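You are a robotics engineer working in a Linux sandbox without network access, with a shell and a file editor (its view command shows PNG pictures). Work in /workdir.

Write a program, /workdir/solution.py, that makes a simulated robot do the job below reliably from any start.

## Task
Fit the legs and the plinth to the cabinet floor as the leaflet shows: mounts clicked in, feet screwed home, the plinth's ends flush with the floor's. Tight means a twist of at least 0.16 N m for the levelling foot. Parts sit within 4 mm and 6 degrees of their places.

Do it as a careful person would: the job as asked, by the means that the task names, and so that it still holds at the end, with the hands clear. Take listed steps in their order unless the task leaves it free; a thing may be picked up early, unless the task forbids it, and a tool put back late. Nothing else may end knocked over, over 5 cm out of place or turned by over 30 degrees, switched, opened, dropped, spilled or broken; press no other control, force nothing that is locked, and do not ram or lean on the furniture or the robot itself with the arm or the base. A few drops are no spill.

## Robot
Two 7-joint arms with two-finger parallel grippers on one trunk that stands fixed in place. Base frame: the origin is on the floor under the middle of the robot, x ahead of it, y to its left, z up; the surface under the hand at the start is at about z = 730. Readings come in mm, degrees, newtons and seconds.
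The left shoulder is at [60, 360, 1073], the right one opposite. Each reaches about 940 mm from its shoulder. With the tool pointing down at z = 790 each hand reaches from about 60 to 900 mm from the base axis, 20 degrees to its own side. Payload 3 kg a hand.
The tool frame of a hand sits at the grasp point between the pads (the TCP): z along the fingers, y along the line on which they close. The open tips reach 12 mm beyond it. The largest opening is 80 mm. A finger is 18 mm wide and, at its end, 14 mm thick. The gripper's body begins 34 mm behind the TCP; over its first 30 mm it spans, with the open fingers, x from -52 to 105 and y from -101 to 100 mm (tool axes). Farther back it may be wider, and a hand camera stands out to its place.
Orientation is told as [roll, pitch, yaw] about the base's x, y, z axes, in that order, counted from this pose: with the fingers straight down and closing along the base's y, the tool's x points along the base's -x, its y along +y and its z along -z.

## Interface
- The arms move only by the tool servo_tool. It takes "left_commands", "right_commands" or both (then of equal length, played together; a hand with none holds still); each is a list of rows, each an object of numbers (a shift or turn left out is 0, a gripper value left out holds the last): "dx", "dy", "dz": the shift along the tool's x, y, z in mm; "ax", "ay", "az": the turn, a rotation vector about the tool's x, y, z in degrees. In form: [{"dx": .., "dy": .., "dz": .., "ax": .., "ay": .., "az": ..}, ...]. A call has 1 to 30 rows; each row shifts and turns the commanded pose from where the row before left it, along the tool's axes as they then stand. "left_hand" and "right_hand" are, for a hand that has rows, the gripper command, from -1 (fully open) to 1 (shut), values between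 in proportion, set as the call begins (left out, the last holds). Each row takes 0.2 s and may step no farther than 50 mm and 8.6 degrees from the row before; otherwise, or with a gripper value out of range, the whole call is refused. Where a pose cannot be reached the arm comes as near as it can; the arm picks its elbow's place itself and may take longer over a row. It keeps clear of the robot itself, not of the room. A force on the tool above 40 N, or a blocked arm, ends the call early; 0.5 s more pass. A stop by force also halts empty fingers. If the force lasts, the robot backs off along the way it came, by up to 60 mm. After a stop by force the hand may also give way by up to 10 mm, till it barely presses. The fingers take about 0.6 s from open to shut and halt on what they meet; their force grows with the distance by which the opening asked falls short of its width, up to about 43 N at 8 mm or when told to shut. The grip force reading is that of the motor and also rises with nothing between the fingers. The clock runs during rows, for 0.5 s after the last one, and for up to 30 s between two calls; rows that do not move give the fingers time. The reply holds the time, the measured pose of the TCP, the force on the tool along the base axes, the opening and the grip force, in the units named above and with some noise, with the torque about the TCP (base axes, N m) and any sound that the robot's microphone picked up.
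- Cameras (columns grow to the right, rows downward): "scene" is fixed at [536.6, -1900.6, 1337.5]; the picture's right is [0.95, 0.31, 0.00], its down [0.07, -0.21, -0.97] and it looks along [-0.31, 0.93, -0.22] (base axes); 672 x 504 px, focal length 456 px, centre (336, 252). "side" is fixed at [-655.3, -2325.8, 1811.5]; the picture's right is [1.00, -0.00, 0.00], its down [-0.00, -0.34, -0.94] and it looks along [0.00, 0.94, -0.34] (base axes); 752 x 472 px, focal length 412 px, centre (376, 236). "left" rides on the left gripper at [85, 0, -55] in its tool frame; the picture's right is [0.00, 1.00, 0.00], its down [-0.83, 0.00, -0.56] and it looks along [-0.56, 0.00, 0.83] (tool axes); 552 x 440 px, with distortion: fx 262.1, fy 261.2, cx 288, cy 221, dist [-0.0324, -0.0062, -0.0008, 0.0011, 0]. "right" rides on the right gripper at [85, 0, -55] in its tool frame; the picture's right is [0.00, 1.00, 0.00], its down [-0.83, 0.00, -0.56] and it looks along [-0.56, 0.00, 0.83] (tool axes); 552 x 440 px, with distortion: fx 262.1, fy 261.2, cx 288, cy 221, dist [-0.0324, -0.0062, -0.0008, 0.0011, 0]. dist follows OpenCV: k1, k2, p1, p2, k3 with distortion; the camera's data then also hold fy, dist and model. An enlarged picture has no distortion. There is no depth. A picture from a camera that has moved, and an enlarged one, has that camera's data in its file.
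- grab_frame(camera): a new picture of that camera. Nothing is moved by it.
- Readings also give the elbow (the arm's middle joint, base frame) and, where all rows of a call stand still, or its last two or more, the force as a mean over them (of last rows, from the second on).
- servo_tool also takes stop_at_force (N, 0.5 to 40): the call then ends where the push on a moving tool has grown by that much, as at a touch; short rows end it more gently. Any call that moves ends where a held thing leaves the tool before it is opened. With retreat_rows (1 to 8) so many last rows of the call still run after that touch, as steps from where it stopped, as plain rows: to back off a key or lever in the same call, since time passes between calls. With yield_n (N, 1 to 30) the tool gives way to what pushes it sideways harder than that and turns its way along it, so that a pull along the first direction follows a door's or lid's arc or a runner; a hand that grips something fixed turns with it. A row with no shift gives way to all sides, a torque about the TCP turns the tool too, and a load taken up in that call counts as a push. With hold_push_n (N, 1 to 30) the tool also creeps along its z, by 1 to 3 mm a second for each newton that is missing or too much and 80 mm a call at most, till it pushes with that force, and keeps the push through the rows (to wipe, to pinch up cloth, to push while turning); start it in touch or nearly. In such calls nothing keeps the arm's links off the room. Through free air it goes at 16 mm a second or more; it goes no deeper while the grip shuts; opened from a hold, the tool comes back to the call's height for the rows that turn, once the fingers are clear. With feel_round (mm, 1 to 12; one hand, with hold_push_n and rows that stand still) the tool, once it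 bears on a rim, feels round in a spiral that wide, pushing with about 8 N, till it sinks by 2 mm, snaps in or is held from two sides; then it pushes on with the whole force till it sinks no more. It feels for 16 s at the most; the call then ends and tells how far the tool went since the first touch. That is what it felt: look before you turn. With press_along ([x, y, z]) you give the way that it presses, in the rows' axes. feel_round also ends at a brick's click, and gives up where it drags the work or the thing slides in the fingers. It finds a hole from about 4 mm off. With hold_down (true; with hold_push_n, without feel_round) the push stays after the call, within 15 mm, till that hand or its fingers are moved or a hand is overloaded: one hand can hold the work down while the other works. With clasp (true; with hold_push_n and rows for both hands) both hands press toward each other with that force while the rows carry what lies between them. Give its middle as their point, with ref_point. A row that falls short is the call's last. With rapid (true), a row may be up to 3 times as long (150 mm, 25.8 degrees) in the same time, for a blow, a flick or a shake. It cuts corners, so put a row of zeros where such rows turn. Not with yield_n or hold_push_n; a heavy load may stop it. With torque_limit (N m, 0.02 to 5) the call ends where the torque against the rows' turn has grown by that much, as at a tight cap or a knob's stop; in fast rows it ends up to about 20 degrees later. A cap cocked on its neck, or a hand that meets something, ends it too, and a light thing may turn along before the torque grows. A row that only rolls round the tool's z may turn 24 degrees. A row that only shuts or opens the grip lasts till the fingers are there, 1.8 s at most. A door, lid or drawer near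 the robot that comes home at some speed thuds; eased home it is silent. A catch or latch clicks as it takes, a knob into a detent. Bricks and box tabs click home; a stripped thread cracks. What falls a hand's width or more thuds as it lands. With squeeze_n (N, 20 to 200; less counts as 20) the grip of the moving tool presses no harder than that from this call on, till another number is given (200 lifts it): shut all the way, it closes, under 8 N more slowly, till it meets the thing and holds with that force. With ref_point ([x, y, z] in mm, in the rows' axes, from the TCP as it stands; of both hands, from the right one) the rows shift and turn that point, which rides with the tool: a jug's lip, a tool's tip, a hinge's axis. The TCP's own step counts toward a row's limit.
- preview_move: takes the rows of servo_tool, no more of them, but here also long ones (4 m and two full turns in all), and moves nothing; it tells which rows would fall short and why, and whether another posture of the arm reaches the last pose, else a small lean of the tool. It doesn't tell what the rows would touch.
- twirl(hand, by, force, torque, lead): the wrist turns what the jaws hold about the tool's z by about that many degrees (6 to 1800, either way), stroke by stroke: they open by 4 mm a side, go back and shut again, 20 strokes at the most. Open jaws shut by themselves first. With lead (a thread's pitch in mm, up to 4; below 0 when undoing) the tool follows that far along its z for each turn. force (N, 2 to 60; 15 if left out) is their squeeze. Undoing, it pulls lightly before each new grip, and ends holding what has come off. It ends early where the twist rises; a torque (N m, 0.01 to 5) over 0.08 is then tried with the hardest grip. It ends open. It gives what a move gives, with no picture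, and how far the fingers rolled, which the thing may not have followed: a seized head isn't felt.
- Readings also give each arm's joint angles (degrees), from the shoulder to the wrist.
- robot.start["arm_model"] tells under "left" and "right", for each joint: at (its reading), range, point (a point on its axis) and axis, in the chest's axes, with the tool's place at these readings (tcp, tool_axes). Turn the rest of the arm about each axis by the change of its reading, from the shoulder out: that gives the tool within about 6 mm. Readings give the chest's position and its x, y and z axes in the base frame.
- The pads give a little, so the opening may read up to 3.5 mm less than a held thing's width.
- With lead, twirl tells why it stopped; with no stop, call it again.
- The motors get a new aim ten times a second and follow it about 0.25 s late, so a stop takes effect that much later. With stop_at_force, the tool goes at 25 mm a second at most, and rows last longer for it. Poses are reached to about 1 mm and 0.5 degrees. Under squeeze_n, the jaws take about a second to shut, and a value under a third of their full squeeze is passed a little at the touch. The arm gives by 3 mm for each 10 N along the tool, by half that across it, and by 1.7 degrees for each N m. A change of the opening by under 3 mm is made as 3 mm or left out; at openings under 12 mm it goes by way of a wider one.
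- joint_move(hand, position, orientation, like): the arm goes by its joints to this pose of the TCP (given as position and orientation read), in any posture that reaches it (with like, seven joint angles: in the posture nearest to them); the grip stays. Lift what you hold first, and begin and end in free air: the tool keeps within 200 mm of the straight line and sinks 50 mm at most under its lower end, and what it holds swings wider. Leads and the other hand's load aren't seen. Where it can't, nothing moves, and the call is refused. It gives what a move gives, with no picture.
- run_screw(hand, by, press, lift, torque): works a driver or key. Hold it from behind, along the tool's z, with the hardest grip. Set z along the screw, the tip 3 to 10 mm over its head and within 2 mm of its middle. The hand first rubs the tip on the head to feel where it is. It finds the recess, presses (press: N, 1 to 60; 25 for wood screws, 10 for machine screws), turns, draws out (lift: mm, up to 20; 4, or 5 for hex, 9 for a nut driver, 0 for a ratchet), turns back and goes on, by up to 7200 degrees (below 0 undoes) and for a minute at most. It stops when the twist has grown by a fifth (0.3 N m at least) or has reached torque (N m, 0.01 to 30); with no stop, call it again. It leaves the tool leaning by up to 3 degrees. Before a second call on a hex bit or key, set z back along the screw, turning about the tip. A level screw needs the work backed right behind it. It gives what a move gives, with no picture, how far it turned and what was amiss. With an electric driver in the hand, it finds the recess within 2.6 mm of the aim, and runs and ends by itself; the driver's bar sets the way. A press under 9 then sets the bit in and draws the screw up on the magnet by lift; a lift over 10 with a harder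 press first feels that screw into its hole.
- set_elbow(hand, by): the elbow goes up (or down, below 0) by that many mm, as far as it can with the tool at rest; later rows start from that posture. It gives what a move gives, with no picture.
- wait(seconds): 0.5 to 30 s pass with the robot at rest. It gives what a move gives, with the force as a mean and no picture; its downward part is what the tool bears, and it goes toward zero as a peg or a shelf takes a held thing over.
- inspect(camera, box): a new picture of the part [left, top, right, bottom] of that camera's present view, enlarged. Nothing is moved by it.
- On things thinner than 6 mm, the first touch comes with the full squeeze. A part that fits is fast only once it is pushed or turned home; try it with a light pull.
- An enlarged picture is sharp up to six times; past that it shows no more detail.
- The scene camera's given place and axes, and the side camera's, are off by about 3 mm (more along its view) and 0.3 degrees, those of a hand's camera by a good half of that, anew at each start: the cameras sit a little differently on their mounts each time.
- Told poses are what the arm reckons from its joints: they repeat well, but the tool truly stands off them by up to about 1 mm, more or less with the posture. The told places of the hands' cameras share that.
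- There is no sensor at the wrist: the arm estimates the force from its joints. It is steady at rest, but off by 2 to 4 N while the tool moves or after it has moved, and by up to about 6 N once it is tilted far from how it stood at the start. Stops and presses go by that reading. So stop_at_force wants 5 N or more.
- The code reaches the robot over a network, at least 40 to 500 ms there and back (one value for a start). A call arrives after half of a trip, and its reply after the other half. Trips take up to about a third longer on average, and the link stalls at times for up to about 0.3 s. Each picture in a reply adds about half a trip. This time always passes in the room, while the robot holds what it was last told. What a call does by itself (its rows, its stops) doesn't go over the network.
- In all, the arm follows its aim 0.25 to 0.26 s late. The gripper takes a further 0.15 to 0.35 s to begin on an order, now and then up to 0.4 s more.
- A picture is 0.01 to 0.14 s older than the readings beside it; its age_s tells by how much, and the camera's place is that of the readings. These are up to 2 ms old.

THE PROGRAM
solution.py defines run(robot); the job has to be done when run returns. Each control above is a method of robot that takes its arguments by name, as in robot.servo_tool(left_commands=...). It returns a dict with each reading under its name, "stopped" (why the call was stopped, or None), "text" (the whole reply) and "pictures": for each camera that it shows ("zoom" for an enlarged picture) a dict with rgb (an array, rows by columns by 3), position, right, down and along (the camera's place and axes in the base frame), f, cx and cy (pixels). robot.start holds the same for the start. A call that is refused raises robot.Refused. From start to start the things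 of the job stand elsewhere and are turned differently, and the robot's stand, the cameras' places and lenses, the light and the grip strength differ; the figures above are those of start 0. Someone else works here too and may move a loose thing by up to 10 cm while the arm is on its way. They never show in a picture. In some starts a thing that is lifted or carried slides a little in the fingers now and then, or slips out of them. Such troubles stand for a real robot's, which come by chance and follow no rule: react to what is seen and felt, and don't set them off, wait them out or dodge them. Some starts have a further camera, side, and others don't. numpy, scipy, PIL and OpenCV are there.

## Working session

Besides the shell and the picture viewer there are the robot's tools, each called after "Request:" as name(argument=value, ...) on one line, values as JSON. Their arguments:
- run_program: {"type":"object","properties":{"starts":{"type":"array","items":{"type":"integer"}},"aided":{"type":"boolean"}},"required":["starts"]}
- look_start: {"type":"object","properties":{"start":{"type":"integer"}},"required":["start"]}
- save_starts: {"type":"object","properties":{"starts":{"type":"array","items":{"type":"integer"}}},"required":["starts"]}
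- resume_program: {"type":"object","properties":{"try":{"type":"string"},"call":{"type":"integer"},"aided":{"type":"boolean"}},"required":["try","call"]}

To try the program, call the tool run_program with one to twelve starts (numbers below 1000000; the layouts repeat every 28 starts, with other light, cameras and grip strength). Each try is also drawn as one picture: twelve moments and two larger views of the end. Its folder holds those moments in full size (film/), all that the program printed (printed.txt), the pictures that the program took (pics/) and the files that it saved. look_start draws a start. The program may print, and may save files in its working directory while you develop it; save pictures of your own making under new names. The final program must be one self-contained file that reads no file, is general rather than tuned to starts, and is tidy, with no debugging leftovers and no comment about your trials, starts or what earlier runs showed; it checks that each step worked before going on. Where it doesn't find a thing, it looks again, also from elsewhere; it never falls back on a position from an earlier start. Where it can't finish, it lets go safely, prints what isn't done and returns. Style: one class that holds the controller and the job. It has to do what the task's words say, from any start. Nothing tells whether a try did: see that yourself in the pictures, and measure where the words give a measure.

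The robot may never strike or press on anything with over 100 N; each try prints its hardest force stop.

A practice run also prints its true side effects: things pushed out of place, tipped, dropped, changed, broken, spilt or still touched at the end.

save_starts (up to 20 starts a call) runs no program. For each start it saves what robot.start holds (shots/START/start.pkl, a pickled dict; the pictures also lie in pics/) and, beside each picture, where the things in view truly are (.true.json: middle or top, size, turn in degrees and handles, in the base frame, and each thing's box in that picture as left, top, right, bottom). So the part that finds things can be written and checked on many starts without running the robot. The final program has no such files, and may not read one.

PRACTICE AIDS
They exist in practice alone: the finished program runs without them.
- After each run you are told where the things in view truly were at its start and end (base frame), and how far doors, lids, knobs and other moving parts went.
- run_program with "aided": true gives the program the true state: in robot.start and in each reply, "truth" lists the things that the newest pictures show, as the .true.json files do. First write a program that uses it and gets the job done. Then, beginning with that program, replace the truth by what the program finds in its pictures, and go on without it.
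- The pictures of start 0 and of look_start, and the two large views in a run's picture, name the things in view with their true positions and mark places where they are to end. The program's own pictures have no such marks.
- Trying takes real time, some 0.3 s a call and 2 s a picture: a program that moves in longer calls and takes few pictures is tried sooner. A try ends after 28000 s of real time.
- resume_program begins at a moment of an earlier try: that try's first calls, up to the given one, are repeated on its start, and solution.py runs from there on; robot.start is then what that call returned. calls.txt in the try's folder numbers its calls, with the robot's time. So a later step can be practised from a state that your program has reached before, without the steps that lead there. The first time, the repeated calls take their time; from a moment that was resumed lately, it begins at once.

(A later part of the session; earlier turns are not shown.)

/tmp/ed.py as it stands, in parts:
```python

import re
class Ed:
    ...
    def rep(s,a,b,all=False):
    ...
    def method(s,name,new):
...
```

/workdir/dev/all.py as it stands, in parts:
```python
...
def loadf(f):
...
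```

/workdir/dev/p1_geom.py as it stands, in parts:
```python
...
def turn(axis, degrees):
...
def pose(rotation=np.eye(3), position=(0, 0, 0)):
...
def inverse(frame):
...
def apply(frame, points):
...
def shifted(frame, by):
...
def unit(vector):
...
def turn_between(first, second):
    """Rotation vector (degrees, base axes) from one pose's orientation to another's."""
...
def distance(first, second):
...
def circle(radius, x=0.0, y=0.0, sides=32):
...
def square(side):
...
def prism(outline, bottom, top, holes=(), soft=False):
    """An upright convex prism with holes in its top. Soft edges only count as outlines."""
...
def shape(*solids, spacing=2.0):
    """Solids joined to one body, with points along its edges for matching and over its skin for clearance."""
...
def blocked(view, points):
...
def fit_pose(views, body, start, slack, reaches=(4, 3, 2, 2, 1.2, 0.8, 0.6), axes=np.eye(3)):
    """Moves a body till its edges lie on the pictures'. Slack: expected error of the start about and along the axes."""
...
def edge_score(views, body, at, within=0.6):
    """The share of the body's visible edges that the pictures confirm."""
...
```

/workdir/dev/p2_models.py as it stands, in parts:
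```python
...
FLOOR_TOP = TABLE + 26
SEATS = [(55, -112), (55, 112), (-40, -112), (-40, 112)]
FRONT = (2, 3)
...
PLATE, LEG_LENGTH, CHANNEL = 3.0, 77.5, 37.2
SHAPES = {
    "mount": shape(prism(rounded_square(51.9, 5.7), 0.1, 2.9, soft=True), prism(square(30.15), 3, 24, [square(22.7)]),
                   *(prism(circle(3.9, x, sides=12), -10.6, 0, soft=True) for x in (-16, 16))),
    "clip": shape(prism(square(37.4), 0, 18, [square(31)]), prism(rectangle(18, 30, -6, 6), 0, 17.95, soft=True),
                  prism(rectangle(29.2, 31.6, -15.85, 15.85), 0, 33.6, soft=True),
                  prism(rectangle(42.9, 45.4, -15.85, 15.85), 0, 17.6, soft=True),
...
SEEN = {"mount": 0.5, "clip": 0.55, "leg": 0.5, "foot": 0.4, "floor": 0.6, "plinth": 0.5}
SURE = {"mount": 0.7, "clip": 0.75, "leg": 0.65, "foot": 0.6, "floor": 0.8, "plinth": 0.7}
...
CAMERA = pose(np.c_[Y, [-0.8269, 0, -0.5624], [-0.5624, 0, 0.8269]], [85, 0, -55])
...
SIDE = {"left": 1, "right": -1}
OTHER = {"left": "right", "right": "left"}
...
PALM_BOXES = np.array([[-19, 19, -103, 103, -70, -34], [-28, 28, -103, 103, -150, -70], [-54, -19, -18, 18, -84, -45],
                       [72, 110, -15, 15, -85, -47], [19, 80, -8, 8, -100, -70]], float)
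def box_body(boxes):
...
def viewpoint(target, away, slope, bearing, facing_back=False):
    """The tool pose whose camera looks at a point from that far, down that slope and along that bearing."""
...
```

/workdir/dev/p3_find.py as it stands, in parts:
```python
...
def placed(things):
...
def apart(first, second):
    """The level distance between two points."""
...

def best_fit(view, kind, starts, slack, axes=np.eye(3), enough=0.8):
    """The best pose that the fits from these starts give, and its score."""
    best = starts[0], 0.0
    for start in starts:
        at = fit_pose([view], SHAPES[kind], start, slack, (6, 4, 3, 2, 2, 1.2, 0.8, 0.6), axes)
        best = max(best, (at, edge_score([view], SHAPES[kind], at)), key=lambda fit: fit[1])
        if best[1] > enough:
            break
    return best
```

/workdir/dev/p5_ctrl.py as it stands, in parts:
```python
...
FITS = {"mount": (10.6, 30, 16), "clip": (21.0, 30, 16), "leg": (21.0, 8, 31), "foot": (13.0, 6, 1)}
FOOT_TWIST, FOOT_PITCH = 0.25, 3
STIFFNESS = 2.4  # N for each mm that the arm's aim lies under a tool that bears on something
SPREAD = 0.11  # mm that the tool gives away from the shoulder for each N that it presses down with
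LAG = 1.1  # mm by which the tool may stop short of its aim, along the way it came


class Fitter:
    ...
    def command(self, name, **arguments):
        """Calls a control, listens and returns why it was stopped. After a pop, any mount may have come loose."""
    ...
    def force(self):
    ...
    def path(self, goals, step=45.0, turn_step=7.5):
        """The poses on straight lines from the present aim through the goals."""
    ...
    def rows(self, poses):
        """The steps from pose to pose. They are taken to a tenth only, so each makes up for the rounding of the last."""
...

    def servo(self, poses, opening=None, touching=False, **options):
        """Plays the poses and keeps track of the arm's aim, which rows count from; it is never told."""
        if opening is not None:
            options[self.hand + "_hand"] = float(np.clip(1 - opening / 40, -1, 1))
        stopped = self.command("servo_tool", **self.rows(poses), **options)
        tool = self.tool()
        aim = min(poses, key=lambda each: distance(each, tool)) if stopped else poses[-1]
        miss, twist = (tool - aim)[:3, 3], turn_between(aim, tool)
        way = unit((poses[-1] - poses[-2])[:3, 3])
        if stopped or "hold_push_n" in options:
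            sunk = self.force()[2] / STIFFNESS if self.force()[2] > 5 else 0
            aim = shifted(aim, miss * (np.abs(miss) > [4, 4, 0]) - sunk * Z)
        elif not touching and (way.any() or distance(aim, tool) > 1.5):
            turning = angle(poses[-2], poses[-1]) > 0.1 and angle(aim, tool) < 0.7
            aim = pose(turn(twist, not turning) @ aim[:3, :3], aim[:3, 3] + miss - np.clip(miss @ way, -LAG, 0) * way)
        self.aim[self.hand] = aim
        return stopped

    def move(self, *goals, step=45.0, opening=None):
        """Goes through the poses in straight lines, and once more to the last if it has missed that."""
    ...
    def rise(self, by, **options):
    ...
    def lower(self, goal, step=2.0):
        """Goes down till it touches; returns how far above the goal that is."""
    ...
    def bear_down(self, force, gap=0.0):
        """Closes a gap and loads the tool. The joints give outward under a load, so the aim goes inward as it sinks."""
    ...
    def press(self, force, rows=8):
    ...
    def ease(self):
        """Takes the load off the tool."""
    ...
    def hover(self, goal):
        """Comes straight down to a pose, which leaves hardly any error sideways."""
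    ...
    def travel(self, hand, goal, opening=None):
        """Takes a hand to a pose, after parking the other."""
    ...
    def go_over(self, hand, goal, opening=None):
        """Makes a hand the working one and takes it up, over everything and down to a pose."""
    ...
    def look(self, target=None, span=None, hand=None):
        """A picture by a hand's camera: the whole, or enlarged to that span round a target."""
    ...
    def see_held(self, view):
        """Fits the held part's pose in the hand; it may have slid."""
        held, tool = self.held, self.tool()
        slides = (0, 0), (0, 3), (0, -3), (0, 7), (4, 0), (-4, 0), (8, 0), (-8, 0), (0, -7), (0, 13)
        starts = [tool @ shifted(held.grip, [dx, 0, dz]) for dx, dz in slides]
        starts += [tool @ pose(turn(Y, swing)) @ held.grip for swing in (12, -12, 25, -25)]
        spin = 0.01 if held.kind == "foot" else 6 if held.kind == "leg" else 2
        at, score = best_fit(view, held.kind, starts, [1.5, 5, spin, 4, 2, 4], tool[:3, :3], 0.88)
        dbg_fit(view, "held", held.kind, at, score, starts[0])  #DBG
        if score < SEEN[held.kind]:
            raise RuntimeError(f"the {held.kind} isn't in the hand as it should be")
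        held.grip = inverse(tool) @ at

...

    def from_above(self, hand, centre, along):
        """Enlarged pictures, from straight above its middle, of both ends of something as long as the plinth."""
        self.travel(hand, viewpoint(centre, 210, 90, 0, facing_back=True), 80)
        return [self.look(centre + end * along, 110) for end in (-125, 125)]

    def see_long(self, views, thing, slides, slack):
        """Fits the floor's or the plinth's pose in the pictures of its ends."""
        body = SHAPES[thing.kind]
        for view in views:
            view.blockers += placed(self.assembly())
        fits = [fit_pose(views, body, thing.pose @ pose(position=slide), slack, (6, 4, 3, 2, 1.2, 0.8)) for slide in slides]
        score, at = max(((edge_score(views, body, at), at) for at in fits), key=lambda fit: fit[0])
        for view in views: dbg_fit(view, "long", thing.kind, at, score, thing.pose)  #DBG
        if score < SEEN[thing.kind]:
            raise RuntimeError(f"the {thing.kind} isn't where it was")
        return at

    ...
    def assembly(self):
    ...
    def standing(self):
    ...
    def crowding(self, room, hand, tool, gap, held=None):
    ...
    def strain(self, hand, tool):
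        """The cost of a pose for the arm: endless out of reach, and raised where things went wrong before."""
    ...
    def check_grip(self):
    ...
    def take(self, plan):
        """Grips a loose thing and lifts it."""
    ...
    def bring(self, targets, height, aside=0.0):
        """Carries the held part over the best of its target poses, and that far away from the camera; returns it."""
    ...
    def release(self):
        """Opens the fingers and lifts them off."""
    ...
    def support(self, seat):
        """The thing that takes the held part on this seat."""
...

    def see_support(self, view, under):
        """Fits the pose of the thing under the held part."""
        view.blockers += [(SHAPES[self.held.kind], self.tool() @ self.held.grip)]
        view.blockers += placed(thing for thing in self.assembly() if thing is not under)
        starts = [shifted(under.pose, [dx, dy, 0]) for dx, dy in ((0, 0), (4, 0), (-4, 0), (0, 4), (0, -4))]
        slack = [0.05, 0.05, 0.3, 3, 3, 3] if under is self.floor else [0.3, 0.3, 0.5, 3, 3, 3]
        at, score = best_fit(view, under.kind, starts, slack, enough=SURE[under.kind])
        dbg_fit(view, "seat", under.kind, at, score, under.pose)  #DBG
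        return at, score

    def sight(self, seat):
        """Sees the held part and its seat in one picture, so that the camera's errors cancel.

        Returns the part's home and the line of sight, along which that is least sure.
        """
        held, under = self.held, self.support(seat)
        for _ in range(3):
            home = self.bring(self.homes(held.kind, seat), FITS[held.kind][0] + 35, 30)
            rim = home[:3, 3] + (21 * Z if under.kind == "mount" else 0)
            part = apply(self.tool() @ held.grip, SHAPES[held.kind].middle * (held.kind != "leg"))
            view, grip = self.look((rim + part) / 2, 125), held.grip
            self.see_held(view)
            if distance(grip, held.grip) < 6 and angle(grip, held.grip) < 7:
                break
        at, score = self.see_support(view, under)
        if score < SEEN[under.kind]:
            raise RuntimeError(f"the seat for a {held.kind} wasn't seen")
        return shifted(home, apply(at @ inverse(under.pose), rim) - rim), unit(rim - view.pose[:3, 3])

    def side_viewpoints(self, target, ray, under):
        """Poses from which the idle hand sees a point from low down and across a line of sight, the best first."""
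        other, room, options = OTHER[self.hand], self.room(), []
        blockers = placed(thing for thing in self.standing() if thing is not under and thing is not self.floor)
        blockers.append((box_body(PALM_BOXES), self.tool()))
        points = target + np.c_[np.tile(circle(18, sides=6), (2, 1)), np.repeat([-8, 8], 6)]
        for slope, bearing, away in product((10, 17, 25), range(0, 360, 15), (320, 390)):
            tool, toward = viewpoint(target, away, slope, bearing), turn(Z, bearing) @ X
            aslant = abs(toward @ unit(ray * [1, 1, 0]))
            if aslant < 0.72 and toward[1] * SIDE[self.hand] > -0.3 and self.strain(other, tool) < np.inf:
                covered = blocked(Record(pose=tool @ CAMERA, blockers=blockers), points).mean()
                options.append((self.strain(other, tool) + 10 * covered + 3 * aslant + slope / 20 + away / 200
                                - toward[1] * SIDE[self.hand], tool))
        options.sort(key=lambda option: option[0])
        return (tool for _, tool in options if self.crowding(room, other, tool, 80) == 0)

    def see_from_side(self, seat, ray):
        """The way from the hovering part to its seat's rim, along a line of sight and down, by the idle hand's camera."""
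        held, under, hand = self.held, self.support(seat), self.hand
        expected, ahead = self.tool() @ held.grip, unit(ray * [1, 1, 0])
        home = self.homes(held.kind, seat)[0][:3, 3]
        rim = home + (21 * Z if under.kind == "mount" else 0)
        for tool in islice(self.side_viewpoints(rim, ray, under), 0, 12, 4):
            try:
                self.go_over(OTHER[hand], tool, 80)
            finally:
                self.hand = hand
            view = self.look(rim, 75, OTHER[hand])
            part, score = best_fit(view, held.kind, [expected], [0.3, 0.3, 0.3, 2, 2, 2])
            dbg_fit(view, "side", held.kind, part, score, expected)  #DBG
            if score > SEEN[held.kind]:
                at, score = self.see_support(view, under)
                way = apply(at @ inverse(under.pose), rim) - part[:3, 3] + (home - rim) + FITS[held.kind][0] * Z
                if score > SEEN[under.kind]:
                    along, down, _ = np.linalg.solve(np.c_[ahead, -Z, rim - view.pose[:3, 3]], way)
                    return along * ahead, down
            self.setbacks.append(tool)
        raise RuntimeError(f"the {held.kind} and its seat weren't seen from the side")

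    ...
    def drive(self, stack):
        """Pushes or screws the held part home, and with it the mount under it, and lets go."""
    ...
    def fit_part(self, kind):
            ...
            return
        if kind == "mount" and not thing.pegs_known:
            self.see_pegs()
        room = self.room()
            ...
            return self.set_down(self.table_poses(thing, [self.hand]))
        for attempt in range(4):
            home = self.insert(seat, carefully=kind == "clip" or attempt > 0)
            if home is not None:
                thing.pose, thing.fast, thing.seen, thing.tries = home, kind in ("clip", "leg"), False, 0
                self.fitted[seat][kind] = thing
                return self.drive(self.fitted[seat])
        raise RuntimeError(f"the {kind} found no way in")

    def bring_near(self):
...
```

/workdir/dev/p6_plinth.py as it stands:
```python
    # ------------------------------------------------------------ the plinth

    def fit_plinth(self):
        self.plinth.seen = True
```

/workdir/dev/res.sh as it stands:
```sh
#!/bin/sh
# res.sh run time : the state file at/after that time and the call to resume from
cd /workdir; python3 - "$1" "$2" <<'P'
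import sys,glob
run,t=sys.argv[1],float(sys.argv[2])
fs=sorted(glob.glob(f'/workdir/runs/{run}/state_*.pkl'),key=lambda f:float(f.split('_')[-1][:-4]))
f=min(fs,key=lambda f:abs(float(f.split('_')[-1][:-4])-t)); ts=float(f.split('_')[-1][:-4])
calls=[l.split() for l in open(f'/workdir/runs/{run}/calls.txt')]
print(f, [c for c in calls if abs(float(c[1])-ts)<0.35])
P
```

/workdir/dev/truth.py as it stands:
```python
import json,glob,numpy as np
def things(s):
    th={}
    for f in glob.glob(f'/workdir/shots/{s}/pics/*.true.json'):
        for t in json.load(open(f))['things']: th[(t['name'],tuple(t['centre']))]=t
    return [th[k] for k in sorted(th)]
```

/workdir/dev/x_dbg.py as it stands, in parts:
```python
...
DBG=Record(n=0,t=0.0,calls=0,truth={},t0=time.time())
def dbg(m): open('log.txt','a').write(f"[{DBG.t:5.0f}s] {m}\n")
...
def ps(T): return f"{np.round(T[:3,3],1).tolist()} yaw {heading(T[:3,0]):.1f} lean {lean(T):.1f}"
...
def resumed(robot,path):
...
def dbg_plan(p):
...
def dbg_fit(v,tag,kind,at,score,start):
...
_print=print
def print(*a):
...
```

View /workdir/runs/026_start0/film.png

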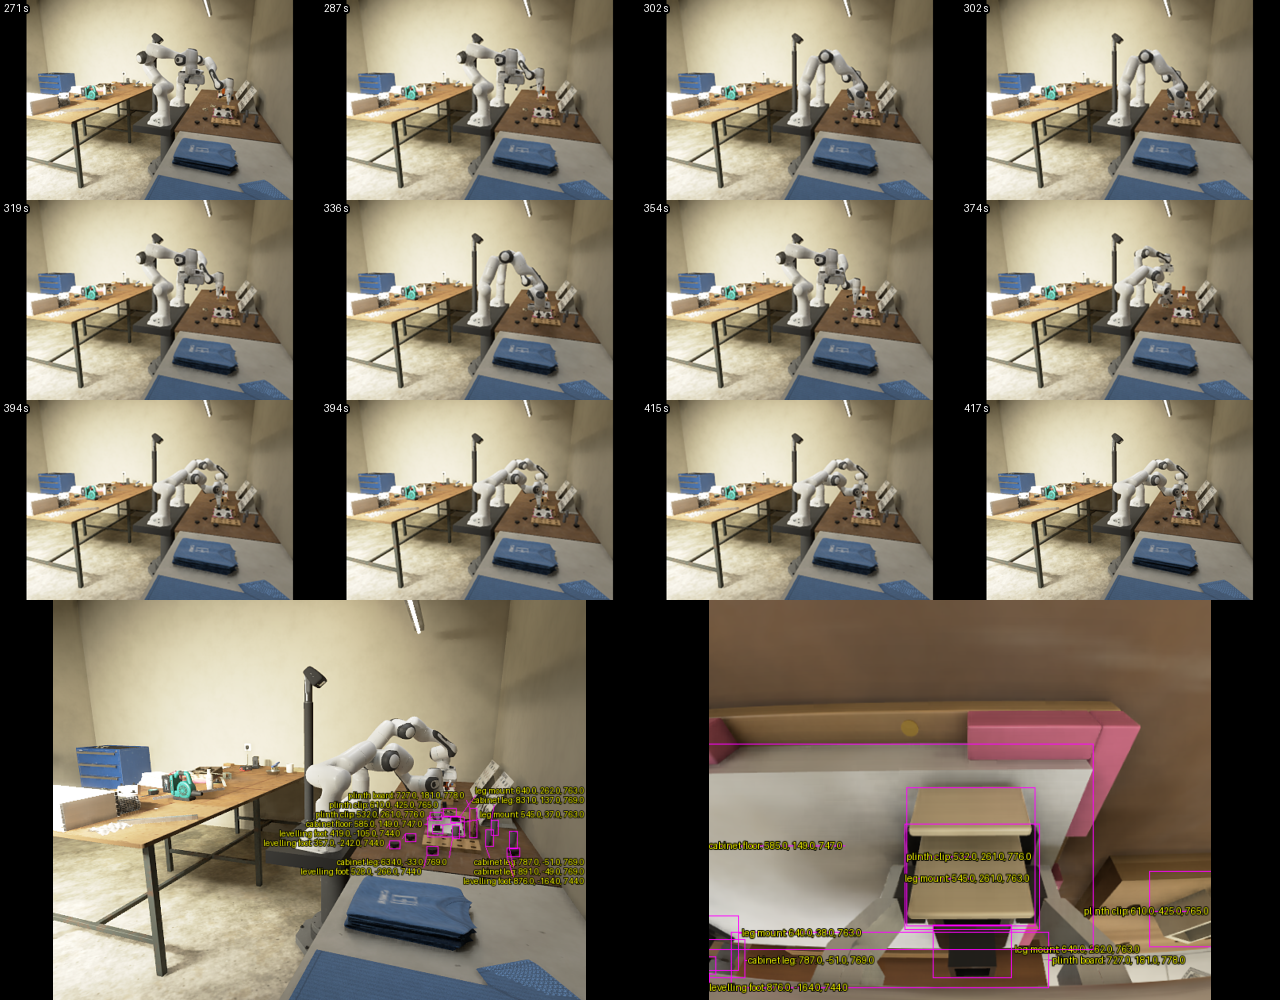

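```bash
cd /workdir && python3 dev/mt.py /tmp/m.png 3 -s 0.8 runs/026_start0/s0.png runs/026_start0/s1.png runs/026_start0/own.png
```

```text
(no output)
```

View /tmp/m.png

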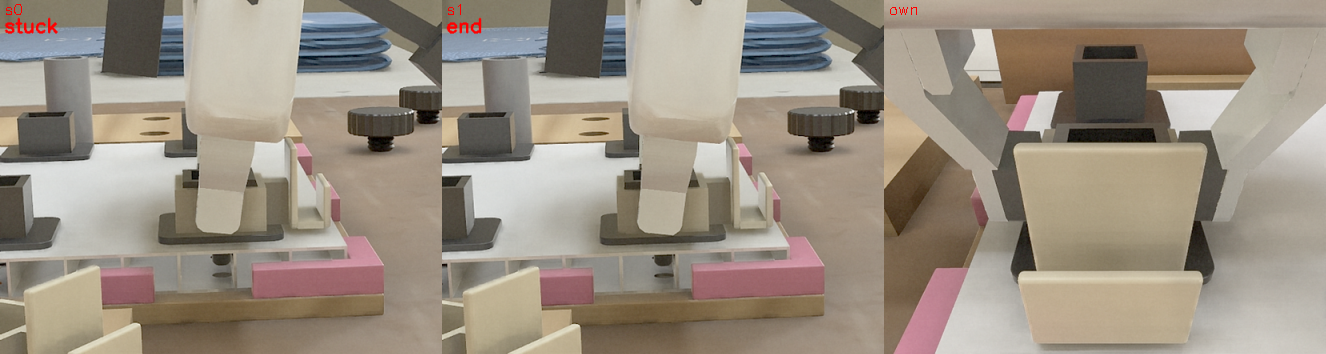

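```bash
cd /workdir
cat > /tmp/t3.py <<'E'
exec(open('/workdir/dev/all.py').read())
RING=shape(prism(square(37.4),0,18,[square(31)]),spacing=0.7)
SOCK=shape(prism(square(30.15),3,24,[square(22.7)]),spacing=0.7)
for f in sorted(glob.glob('/workdir/runs/02[13]_start0/f*.pkl')):
    v,tag,kind,at,score,start=loadf(f)
    if tag=='side' and score>0.7: body=RING; side=True
    elif tag=='seat' and side and score>0.7: body=SOCK
    else: side=False; continue
    h=unit(np.cross(Z,at[:3,3]-v.pose[:3,3]))
    sl=[.05,.05,.05,2,2,2]
    a=fit_pose([v],SHAPES[kind],pose(start[:3,:3],at[:3,3]),sl,(1,.8,.6,.6))
    if kind=='clip': v.blockers.append((Record(solids=SHAPES['clip'].solids[1:]),at))
    b=fit_pose([v],body,a,sl,(1,.8,.6,.6))
    print(f[-22:],kind,'fixedrot-orig',((a-at)[:3,3]@h).round(2),'core-whole',((b-a)[:3,3]@h).round(2),(b-a)[:3,3].round(2),edge_score([v],body,b).__round__(2), h.round(2))
E
python3 /tmp/t3.py; grep -n "def fitdims" -A25 dev/vt.py
```

```text
ns/021_start0/f004.pkl clip fixedrot-orig 0.01 core-whole -0.03 [ 0.04  1.11 -0.16] 0.84 [-1.    0.01  0.  ]
ns/021_start0/f005.pkl mount fixedrot-orig 0.01 core-whole 0.01 [-0.01 -0.16  0.07] 0.96 [-1.    0.01  0.  ]
ns/021_start0/f010.pkl clip fixedrot-orig -0.01 core-whole 0.01 [ 0.01 -0.67 -0.08] 0.78 [ 1. -0.  0.]
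ns/021_start0/f011.pkl mount fixedrot-orig -0.0 core-whole -0.02 [-0.01  0.52  0.16] 0.96 [ 1. -0.  0.]
ns/021_start0/f014.pkl clip fixedrot-orig -0.02 core-whole 0.02 [ 0.02 -0.87 -0.11] 0.76 [ 1.  0. -0.]
ns/021_start0/f015.pkl mount fixedrot-orig -0.0 core-whole -0.02 [-0.02  0.79  0.22] 0.96 [ 1. -0.  0.]
ns/023_start0/f004.pkl clip fixedrot-orig -0.01 core-whole -0.02 [ 0.03  1.12 -0.17] 0.85 [-1.    0.01  0.  ]
ns/023_start0/f005.pkl mount fixedrot-orig 0.01 core-whole 0.02 [-0.02 -0.01  0.03] 0.97 [-1.  0.  0.]
ns/023_start0/f008.pkl clip fixedrot-orig 0.02 core-whole -0.05 [ 0.06  1.07 -0.18] 0.83 [-1.    0.01  0.  ]
ns/023_start0/f009.pkl mount fixedrot-orig 0.02 core-whole 0.03 [-0.03 -0.01  0.03] 0.96 [-1.  0.  0.]
ns/023_start0/f014.pkl clip fixedrot-orig -0.03 core-whole 0.0 [ 0.01 -0.57 -0.03] 0.75 [ 1.    0.01 -0.  ]
ns/023_start0/f015.pkl mount fixedrot-orig 0.0 core-whole -0.0 [-0.    0.44  0.16] 0.97 [ 1.  0. -0.]
19:def fitdims(make,d,free,views,poses,reaches=(2,1.5,1,1,.7,.7,.5,.5),share=None):
20-    """per-view pose + shared dims"""
21-    d=dict(d); poses=list(poses)
22-    for reach in reaches:
23-        b=make(**d); der=[]
24-        for k in free:
25-            e=dict(d); e[k]+=1e-4; der.append((make(**e).points-b.points)/1e-4)
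26-        n=len(free)+6*len(views); A=np.eye(n)*0.05; g=np.zeros(n)
27-        for i,(v,T) in enumerate(zip(views,poses)):
28-            f=match_edges(v,b,T,reach); c=apply(T,b.middle); r,m,w=edge_terms(f,c,reach)
29-            J=np.zeros((len(m),n)); J[:,len(free)+6*i:len(free)+6*i+6]=r
30-            for k,dd in enumerate(der): J[:,k]=((dd[f.index]@T[:3,:3].T)*f.across).sum(1)
31-            A+=(J.T*w)@J; g+=(J.T*w)@m
32-        s=np.linalg.solve(A,g)
33-        for k,x in zip(free,s): d[k]+=x
34-        for i,T in enumerate(poses):
35-            st=s[len(free)+6*i:len(free)+6*i+6]; c=apply(T,b.middle); R=Rotation.from_rotvec(st[:3],degrees=True).as_matrix()@T[:3,:3]
36-            poses[i]=pose(R,c+st[3:]-R@b.middle)
37-    return {k:round(float(v),2) for k,v in d.items()},poses
38-def ps(T): return f"{np.round(T[:3,3],2)} yaw {heading(T[:3,0]):.2f} lean {lean(T):.2f}"
39-import json
40-exec(open('/workdir/dev/p2_models.py').read())
41-def lp(run,n):
42-    import glob
43-    f=glob.glob(f'/workdir/runs/{run}*/pics/{n:03d}_*.png')[0]
44-    d=json.load(open(f[:-4]+'.json')); d['rgb']=cv2.imread(f)[:,:,::-1].copy()
```

```bash
cd /workdir && python3 - <<'E'
import sys; sys.path.insert(0,'/workdir/dev')
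from ed import Ed
e=Ed('p5_ctrl.py')
e.rep('''LAG = 1.1  # mm by which the tool may stop short of its aim, along the way it came
''','')
e.method('servo','''
    def servo(self, poses, opening=None, touching=False, **options):
        """Plays the poses and keeps track of the arm's aim, which rows count from; it is never told."""
        if opening is not None:
            options[self.hand + "_hand"] = float(np.clip(1 - opening / 40, -1, 1))
        stopped = self.command("servo_tool", **self.rows(poses), **options)
        tool = self.tool()
        aim = min(poses, key=lambda each: distance(each, tool)) if stopped else poses[-1]
        miss, twist = (tool - aim)[:3, 3], turn_between(aim, tool)
        if stopped or "hold_push_n" in options:
            sunk = self.force()[2] / STIFFNESS if self.force()[2] > 5 else 0
            aim = shifted(aim, miss * (np.abs(miss) > [4, 4, 0]) - sunk * Z)
        elif not touching:
            rotation = turn(twist, 1 if np.linalg.norm(twist) > 0.9 else 0.2) @ aim[:3, :3]
            aim = pose(rotation, aim[:3, 3] + miss * np.where(np.abs(miss) > 1.2, 1, 0.25))
        self.aim[self.hand] = aim
        return stopped
''')
e.method('hover','''
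    def hover(self, goal, within):
        """Comes straight down to a pose. A sideways step ends up to half a mm off, so it tries till one ends right."""
        for attempt in range(30):
            self.move(shifted(goal, turn(Z, 137 * attempt) @ [2.5, 0, 4]), shifted(goal, 4 * Z), goal, step=3)
            if apart(goal[:3, 3], self.tool()[:3, 3]) < within + 0.005 * attempt:
                break
        dbg(f"  hover {attempt} miss {np.round((goal - self.tool())[:3, 3], 2)} {np.round(turn_between(self.tool(), goal), 2)}")  #DBG
''')
e.rep('''        spin = 0.01 if held.kind == "foot" else 6 if held.kind == "leg" else 2
        at, score = best_fit(view, held.kind, starts, [1.5, 5, spin, 4, 2, 4], tool[:3, :3], 0.88)
''','''        at, score = best_fit(view, held.kind, starts, [*PLAY[held.kind], 4, 2, 4], tool[:3, :3], 0.88)
''')
e.rep('''FOOT_TWIST, FOOT_PITCH''','''# How many degrees each part may be turned in the fingers, about the tool's axes.
PLAY = {"mount": (1.5, 5, 2), "clip": (0.05, 5, 0.05), "leg": (1.5, 5, 6), "foot": (1.5, 5, 0.01), "plinth": (0.3, 5, 0.3)}
FOOT_TWIST, FOOT_PITCH''')
e.method('from_above',''); e.method('see_long','')
e.method('see_support','''
    def see_support(self, view, under, above):
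        """Fits the pose of the floor or of a fitted part, which another thing in a pose partly hides; None if unseen."""
        view.blockers += [above] + placed(thing for thing in self.assembly() if thing is not under)
        starts = [shifted(under.pose, [dx, dy, 0]) for dx, dy in ((0, 0), (4, 0), (-4, 0), (0, 4), (0, -4))]
        slack = [0.05, 0.05, 0.3, 3, 3, 3] if under is self.floor else [0.3, 0.3, 0.5, 3, 3, 3]
        at, score = best_fit(view, under.kind, starts, slack, enough=SURE[under.kind])
        dbg_fit(view, "seat", under.kind, at, score, under.pose)  #DBG
        return at if score > SEEN[under.kind] else None
''')
e.rep('''        at, score = self.see_support(view, under)
        if score < SEEN[under.kind]:
            raise RuntimeError(f"the seat for a {held.kind} wasn't seen")
        return shifted(home, apply(at @ inverse(under.pose), rim) - rim), unit(rim - view.pose[:3, 3])
''','''        at = self.see_support(view, under, (SHAPES[held.kind], self.tool() @ held.grip))
        if at is None:
            raise RuntimeError(f"the seat for a {held.kind} wasn't seen")
        return shifted(home, apply(at @ inverse(under.pose), rim) - rim)
''')
e.rep('''        """Sees the held part and its seat in one picture, so that the camera's errors cancel.

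        Returns the part's home and the line of sight, along which that is least sure.
        """
''','''        """Sees the held part and its seat in one picture, so that the camera's errors cancel; returns the home."""
''')
e.method('side_viewpoints','''
    def side_viewpoints(self, target, under):
        """Poses from which the idle hand sees a point from low down, across the working hand's line of sight."""
        other, room, options = OTHER[self.hand], self.room(), []
        sight = unit(self.tool()[:3, 0] * [1, 1, 0])
        blockers = placed(thing for thing in self.standing() if thing is not under and thing is not self.floor)
        blockers.append((box_body(PALM_BOXES), self.tool()))
        points = target + np.c_[np.tile(circle(18, sides=6), (2, 1)), np.repeat([-8, 8], 6)]
        for slope, bearing, away in product((10, 17, 25), range(0, 360, 15), (320, 390)):
            tool, toward = viewpoint(target, away, slope, bearing), turn(Z, bearing) @ X
            aslant, inward = abs(toward @ sight), toward[1] * SIDE[self.hand]
            if aslant < 0.72 and inward > 0.2 and self.strain(other, tool) < np.inf:
                covered = blocked(Record(pose=tool @ CAMERA, blockers=blockers), points).mean()
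                options.append((self.strain(other, tool) + 10 * covered + 3 * aslant + slope / 20 + away / 200 - inward, tool))
        options.sort(key=lambda option: option[0])
        return (tool for _, tool in options if self.crowding(room, other, tool, 80) == 0)

    def post_idle_hand(self, tool):
        """Takes the idle hand to a pose while the working hand stays where it is."""
        hand = self.hand
        try:
            self.go_over(OTHER[hand], tool, 80)
        finally:
            self.hand = hand

    def way_home(self, view, under, home):
        """The held part's pose in a picture and the way from there to its home; None if either isn't seen."""
        held, tool = self.held, self.tool()
        part, score = best_fit(view, held.kind, [tool @ held.grip], [*PLAY[held.kind], 2, 2, 2], tool[:3, :3])
        dbg_fit(view, "line", held.kind, part, score, tool @ held.grip)  #DBG
        at = self.see_support(view, under, (SHAPES[held.kind], part)) if score > SEEN[held.kind] else None
        return None if at is None else (part, apply(at @ inverse(under.pose), home) - part[:3, 3])
''')
e.method('see_from_side','''
    def line_up(self, seat):
        """The way home for the part that hovers over a seat, seen by the idle hand from the side and by its own."""
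        held, under = self.held, self.support(seat)
        home = self.homes(held.kind, seat)[0][:3, 3]
        rim = home + (21 * Z if under.kind == "mount" else 0)
        own = self.look(rim, 110)
        self.see_held(own)
        front = self.way_home(own, under, home)
        for tool in islice(self.side_viewpoints(rim, under), 0, 12, 4):
            self.post_idle_hand(tool)
            view = self.look(rim, 75, OTHER[self.hand])
            side = self.way_home(view, under, home)
            if side:
                break
            self.setbacks.append(tool)
        else:
            raise RuntimeError(f"the {held.kind} and its seat weren't seen from the side")
        rays = [unit(rim - each.pose[:3, 3]) for each in (own, view)]
        lines = [unit(np.cross(Z, ray)) for ray in rays]
        lines.append(np.cross(rays[1], lines[1]))
        shares = [lines[0] @ (front or side)[1] * bool(front), lines[1] @ side[1], lines[2] @ side[1]]
        held.grip[:3, :3] = self.tool()[:3, :3].T @ side[0][:3, :3]
        return np.linalg.solve(lines, shares)
''')
e.method('insert','''
    def enter(self, home):
        """Brings the held part down onto or into its seat. True if it has gone in."""
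        kind = self.held.kind
        rim, push, _ = FITS[kind]
        goal = home @ inverse(self.held.grip)
        self.hover(shifted(goal, (rim + 5) * Z), 0.17 if kind == "clip" else 0.3)
        self.sounds = ""
        if kind == "clip":
            self.bear_down(push, self.tool()[2, 3] - goal[2, 3] - rim)
            dbg(f"bear {np.round((self.tool() @ self.held.grip - home)[:3, 3], 2)} {self.force()}")  #DBG
            self.press(push)
        else:
            any(self.lower(shifted(goal, -4 * Z), 1) < rim + 7 for _ in range(2))
        self.check_grip()
        dbg(f"enter {kind} {np.round((self.tool() @ self.held.grip - home)[:3, 3], 2)} (rim {rim}) {self.force()}")  #DBG
        if self.tool()[2, 3] < goal[2, 3] + rim - 3.5:
            return True
        self.ease()
        self.rise(5)
        return False

    def insert(self, seat):
        """Gets the held part into its seat and returns its home. A part that has caught on the rim is never pulled off."""
        kind = self.held.kind
        rim, home = FITS[kind][0], self.sight(seat)
        self.move(*(shifted(home @ inverse(self.held.grip), (rim + height) * Z) for height in (16, 6)), step=10)
        if kind != "clip" and self.enter(home):
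            return home
        for attempt in range(5):
            way = self.line_up(seat)
            dbg(f"way {np.round(way + rim * Z, 2)}")  #DBG
            if attempt and way[2] + rim > -2:
                self.lower(shifted(self.aim[self.hand], -10 * Z), 1)
                return home
            home = pose(home[:3, :3], (self.tool() @ self.held.grip)[:3, 3] + way)
            if self.enter(home):
                return home
        raise RuntimeError(f"the {kind} found no way in")
''')
e.rep('''        for attempt in range(4):
            home = self.insert(seat, carefully=kind == "clip" or attempt > 0)
            if home is not None:
                thing.pose, thing.fast, thing.seen, thing.tries = home, kind in ("clip", "leg"), False, 0
                self.fitted[seat][kind] = thing
                return self.drive(self.fitted[seat])
        raise RuntimeError(f"the {kind} found no way in")
''','''        thing.pose, thing.fast, thing.seen, thing.tries = self.insert(seat), kind in ("clip", "leg"), False, 0
        self.fitted[seat][kind] = thing
        self.drive(self.fitted[seat])
''')
open('/workdir/dev/p6_plinth.py','w').write('''
    # ------------------------------------------------------------ the plinth

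    def plinth_homes(self):
        centre = np.mean([self.fitted[seat]["mount"].pose[:3, 3] for seat in FRONT], 0)
        return [pose(self.floor.pose[:3, :3], centre) @ pose(turn(Z, yaw), (-CHANNEL, 0, PLATE + 3.1)) for yaw in (0, 180)]

    def see_plinth(self, viewer, expected):
        """The plinth's pose, by how it stands to a front mount in pictures of that end."""
        seat = max(FRONT, key=lambda seat: SEATS[seat][1] * SIDE[viewer])
        mount, room, body = self.fitted[seat]["mount"], self.room(), SHAPES["plinth"]
        corner = mount.pose[:3, 3] + [-25, 15 * SIDE[viewer], expected[2, 3] - FLOOR_TOP]
        options = [(abs(bearing - 50) / 20 + slope / 30 + away / 200, viewpoint(corner, away, slope, -bearing * SIDE[viewer]))
                   for slope, bearing, away in product((25, 35, 45, 55), (35, 50, 65), (330, 400))]
        for _ in range(3):
            tool = min(options, key=lambda option: option[0] + self.strain(viewer, option[1])
                       + 3 * self.crowding(room, viewer, option[1], 80))[1]
            self.post_idle_hand(tool) if self.held else self.travel(viewer, tool, 80)
            views = [self.look(hand=viewer), self.look(corner + 25 * Z, 190, viewer)]
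            starts = [shifted(expected, [0, dy, dz]) @ pose(position=69 * Z) @ pose(turn(X, swing), turn(X, swing) @ (-69 * Z))
                      for swing in (0, 3, -3, 7, -7, 12, -12) for dy, dz in ((0, 0), (7, 0), (-7, 0), (0, 7), (0, -7))]
            for view in views:
                view.blockers += placed(thing for thing in self.assembly() if thing.kind == "clip")
            at, score = best_fit(views, "plinth", starts, [5, 0.3, 0.3, 2, 6, 6], enough=SURE["plinth"])
            for view in views: dbg_fit(view, "plinth", "plinth", at, score, expected)  #DBG
            views[1].blockers = views[1].blockers[:-len(FRONT)]
            seen = self.see_support(views[1], mount, (body, at)) if score > SEEN["plinth"] else None
            if seen is not None:
                home = self.plinth_homes()[0][:3, 3] + self.floor.pose[:3, :3] @ [CHANNEL, SEATS[seat][1], -PLATE - 3.1]
                return shifted(at, home - seen[:3, 3])
            self.setbacks.append(tool)
        raise RuntimeError("the plinth wasn't seen at its clips")

    def take_plinth(self):
        """Takes the plinth out of its stand."""
        plinth, homes, plan = self.plinth, self.plinth_homes(), None
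        for looked in (False, True):
            plan = self.plan(plinth, homes, 46, like=plan and plan.tool, room=self.room([plinth]))
            if not plan:
                raise RuntimeError("the plinth can't be gripped")
            dbg_plan(plan)  #DBG
            if not looked:
                self.travel(plan.hand, shifted(plan.tool, 65 * plan.back), 80)
                view = self.look()
                starts = [plinth.pose @ pose(position=dx * X) for dx in (0, 4, -4, 8, -8)]
                at, score = best_fit([view], "plinth", starts, [0.05, 0.05, 1, 3, 3, 0.5], enough=SURE["plinth"])
                dbg_fit(view, "stand", "plinth", at, score, plinth.pose)  #DBG
                if score < SEEN["plinth"]:
                    raise RuntimeError("the plinth isn't where it was")
                plinth.pose = at
        self.take(plan)

    def set_plinth(self):
        """Leans the held plinth against the clips' tall backs, which lines it up with their channels, and pushes it down."""
        plinth, back = self.held, self.floor.pose[:3, 0]
        home = self.bring(self.plinth_homes(), 55)
        for _ in range(3):
            grip, expected = plinth.grip, self.tool() @ plinth.grip
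            seen = inverse(self.tool()) @ self.see_plinth(OTHER[self.hand], expected)
            swing = turn_between(grip, seen)[1]
            plinth.grip = pose(turn(Y, swing) @ grip[:3, :3], [seen[0, 3], grip[1, 3], seen[2, 3]])
            dbg(f"plinth in hand {np.round((seen - grip)[:3, 3], 1)} {np.round(turn_between(grip, seen), 1)}")  #DBG
            goal = home @ inverse(plinth.grip)
            self.move(shifted(goal, 42 * Z - 5 * back), step=10)
            if distance(grip, plinth.grip) < 3 and abs(swing) < 1:
                break
        for height, behind in ((23, -5), (23, 4), (7, 4)):
            self.servo(self.path([shifted(goal, height * Z + behind * back)], 1.5), touching=True)
            dbg(f"plinth {height} {np.round((self.tool() - goal)[:3, 3], 1)} {np.round(turn_between(goal, self.tool()), 1)} {self.force()}")  #DBG
        self.servo(self.path([shifted(goal, -2 * Z)], 1.5), touching=True)
        self.press(30, 10)
        dbg(f"plinth pressed {np.round((self.tool() - goal)[:3, 3], 1)} {np.round(turn_between(goal, self.tool()), 1)} {self.force()}")  #DBG
        plinth.pose, plinth.fast = self.tool() @ plinth.grip, True
        self.release()

    def fit_plinth(self):
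        plinth = self.plinth
        if not getattr(plinth, "fast", False):
            self.take_plinth()
            self.set_plinth()
        at = self.see_plinth(OTHER[self.hand], plinth.pose)
        dbg(f"plinth at {np.round((at - self.plinth_homes()[0])[:3, 3], 1)} {ps(at)}")  #DBG
        at = self.see_plinth(OTHER[self.hand], plinth.pose)
        dbg(f"plinth at {np.round((at - self.plinth_homes()[0])[:3, 3], 1)} {ps(at)}")  #DBG
        plinth.seen = True
''')
import re
s=open(e.p).read()
s=re.sub(r'best_fit\(view, ','best_fit([view], ',s); open(e.p,'w').write(s)
e=Ed('p3_find.py')
e.rep('def best_fit(view,','def best_fit(views,'); e.rep('at = fit_pose([view], SHAPES[kind], start','at = fit_pose(views, SHAPES[kind], start'); e.rep('edge_score([view], SHAPES[kind], at))','edge_score(views, SHAPES[kind], at))')
E
cat > dev/e12.py <<'E'


def run(robot):
    f = resumed(robot, '/workdir/runs/018_start20/state_0982.3.pkl')
    f.plinth.seen = False
    try:
        f.fit_plinth()
    finally:
        _print(open('log.txt').read()[-5000:])
E
dev/build.sh dev/e12.py; dev/res.sh 018_start20 982.3
```

```text
/workdir/runs/018_start20/state_0982.3.pkl [['400', '982.3', 's', 'servo_tool'], ['401', '982.3', 's', 'inspect']]
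```

Request:
resume_program(try="018_start20", call=401, aided=true)

```text
start 20: the program ran to its end; ended at 1031 s after 39 calls; force stops 0; side effects: none; picture: runs/027_start20/film.png
truly, at the start (base frame, mm): cabinet leg middle [904.0, -201.0, 769.0], turned -90.0 degrees; cabinet leg middle [842.0, -41.0, 769.0], turned 73.0 degrees; cabinet leg middle [779.0, -184.0, 769.0], turned -37.0 degrees; cabinet leg middle [423.0, -252.0, 769.0], turned -112.0 degrees; plinth clip middle [495.0, 289.0, 747.0], turned -149.0 degrees; plinth clip middle [519.0, 196.0, 747.0], turned 169.0 degrees; plinth board middle [718.0, -56.0, 778.0], turned -89.0 degrees; leg mount middle [615.0, 414.0, 747.0], turned 27.0 degrees; levelling foot middle [454.0, -178.0, 744.0], turned 106.0 degrees; leg mount middle [390.0, -81.0, 747.0], turned 23.0 degrees; levelling foot middle [597.0, -493.0, 744.0], turned 48.0 degrees; leg mount middle [433.0, 148.0, 747.0], turned -25.0 degrees; levelling foot middle [825.0, -332.0, 744.0], turned 83.0 degrees; leg mount middle [824.0, 32.0, 747.0], turned 88.0 degrees; levelling foot middle [501.0, -431.0, 746.0], turned -3.0 degrees; cabinet floor middle [586.0, -50.0, 747.0], turned -90.0 degrees
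truly, at the end (base frame, mm): cabinet leg middle [546.0, 62.0, 798.0], turned 0.0 degrees; cabinet leg middle [547.0, -162.0, 798.0], turned 90.0 degrees; cabinet leg middle [642.0, -162.0, 798.0], turned 0.0 degrees; cabinet leg middle [642.0, 62.0, 798.0], turned -89.0 degrees; plinth clip middle [533.0, 62.0, 776.0], turned -90.0 degrees; plinth clip middle [534.0, -162.0, 776.0], turned -90.0 degrees; plinth board middle [510.0, -51.0, 804.0], turned -90.0 degrees; leg mount middle [641.0, 62.0, 763.0], turned 90.0 degrees; levelling foot middle [642.0, 62.0, 838.0], turned 126.0 degrees; leg mount middle [641.0, -162.0, 763.0], turned -90.0 degrees; levelling foot middle [642.0, -162.0, 838.0], turned 93.0 degrees; leg mount middle [546.0, -162.0, 763.0], turned -90.0 degrees; levelling foot middle [547.0, -162.0, 838.0], turned 100.0 degrees; leg mount middle [546.0, 62.0, 763.0], turned 90.0 degrees; levelling foot middle [546.0, 62.0, 838.0], turned 155.0 degrees; leg board middle [611.0, -325.0, 740.0], turned -90.0 degrees
[    0s] pick plinth [720.0, -54.0, 778.0] lean 0 right yaw 91 tilt 0 z 804.8 cost 0.0 real 1032
[  985s]   f001 stand plinth 0.78 d[-1.5, -2.9, -0.1] r[-0.0, -0.0, -0.1]
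[  985s] pick plinth [718.0, -57.0, 778.0] lean 0 right yaw 91 tilt 0 z 804.7 cost 0.0 real 1035
[  999s]   f002 plinth plinth 0.73 d[0.5, -1.3, 0.9] r[-0.4, 0.1, -0.4]
[  999s]   f003 plinth plinth 0.73 d[0.5, -1.3, 0.9] r[-0.4, 0.1, -0.4]
[  999s]   f004 seat mount 0.95 d[0.7, -1.9, -3.0] r[-0.1, 0.0, -0.3]
[  999s] plinth in hand [-0.5  0.4 -3.6] [-0.1  0.4  0.4]
[ 1001s]   f005 plinth plinth 0.75 d[0.5, -0.9, -2.6] r[0.1, 0.0, -0.3]
[ 1001s]   f006 plinth plinth 0.75 d[0.5, -0.9, -2.6] r[0.1, 0.0, -0.3]
[ 1001s]   f007 seat mount 0.94 d[0.6, -1.2, -2.3] r[-0.1, -0.0, -0.3]
[ 1001s] plinth in hand [-0.5  0.3  0.6] [-0.  -0.1  0.3]
[ 1005s] plinth 23 [-5.3 -0.3 23.3] [ 0.1  0.1 -0.1] [ 2.2  2.9 -2.2]
[ 1007s] plinth 23 [ 1.6 -0.2 22.3] [ 0.   0.5 -0. ] [-4.   2.4 -1.3]
[ 1010s] plinth 7 [1.7 0.6 6.1] [-0.1  0.5 -0. ] [-2.7  0.2 -1.5]
[ 1014s] plinth pressed [0.6 0.6 2.1] [ 0.1 -0.4 -0. ] [-5.1 -2.8 28.8]
[ 1024s]   f008 plinth plinth 0.70 d[0.4, -0.4, -3.8] r[0.1, 0.3, 0.1]
[ 1024s]   f009 plinth plinth 0.70 d[0.4, -0.4, -3.8] r[0.1, 0.3, 0.1]
[ 1024s]   f010 seat mount 0.91 d[-0.4, -0.7, -0.3] r[-0.0, 0.0, -0.1]
[ 1024s] plinth at [ 1.4  1.3 -1.7] [510.9, -49.5, 761.5] yaw 0.1 lean 0.2
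[ 1030s]   f011 plinth plinth 0.64 d[0.2, 0.5, -5.0] r[0.4, 0.3, 0.2]
[ 1030s]   f012 plinth plinth 0.64 d[0.2, 0.5, -5.0] r[0.4, 0.3, 0.2]
[ 1030s]   f013 seat mount 0.83 d[-0.8, -0.1, -0.6] r[0.0, 0.0, 0.1]
[ 1030s] plinth at [ 2.   1.4 -2. ] [511.5, -49.4, 761.2] yaw 0.2 lean 0.5
```

```bash
cd /workdir && python3 dev/mt.py /tmp/m.png 3 -r runs/027_start20/f00[139].jpg runs/027_start20/f01[023].jpg
```

```text
(no output)
```

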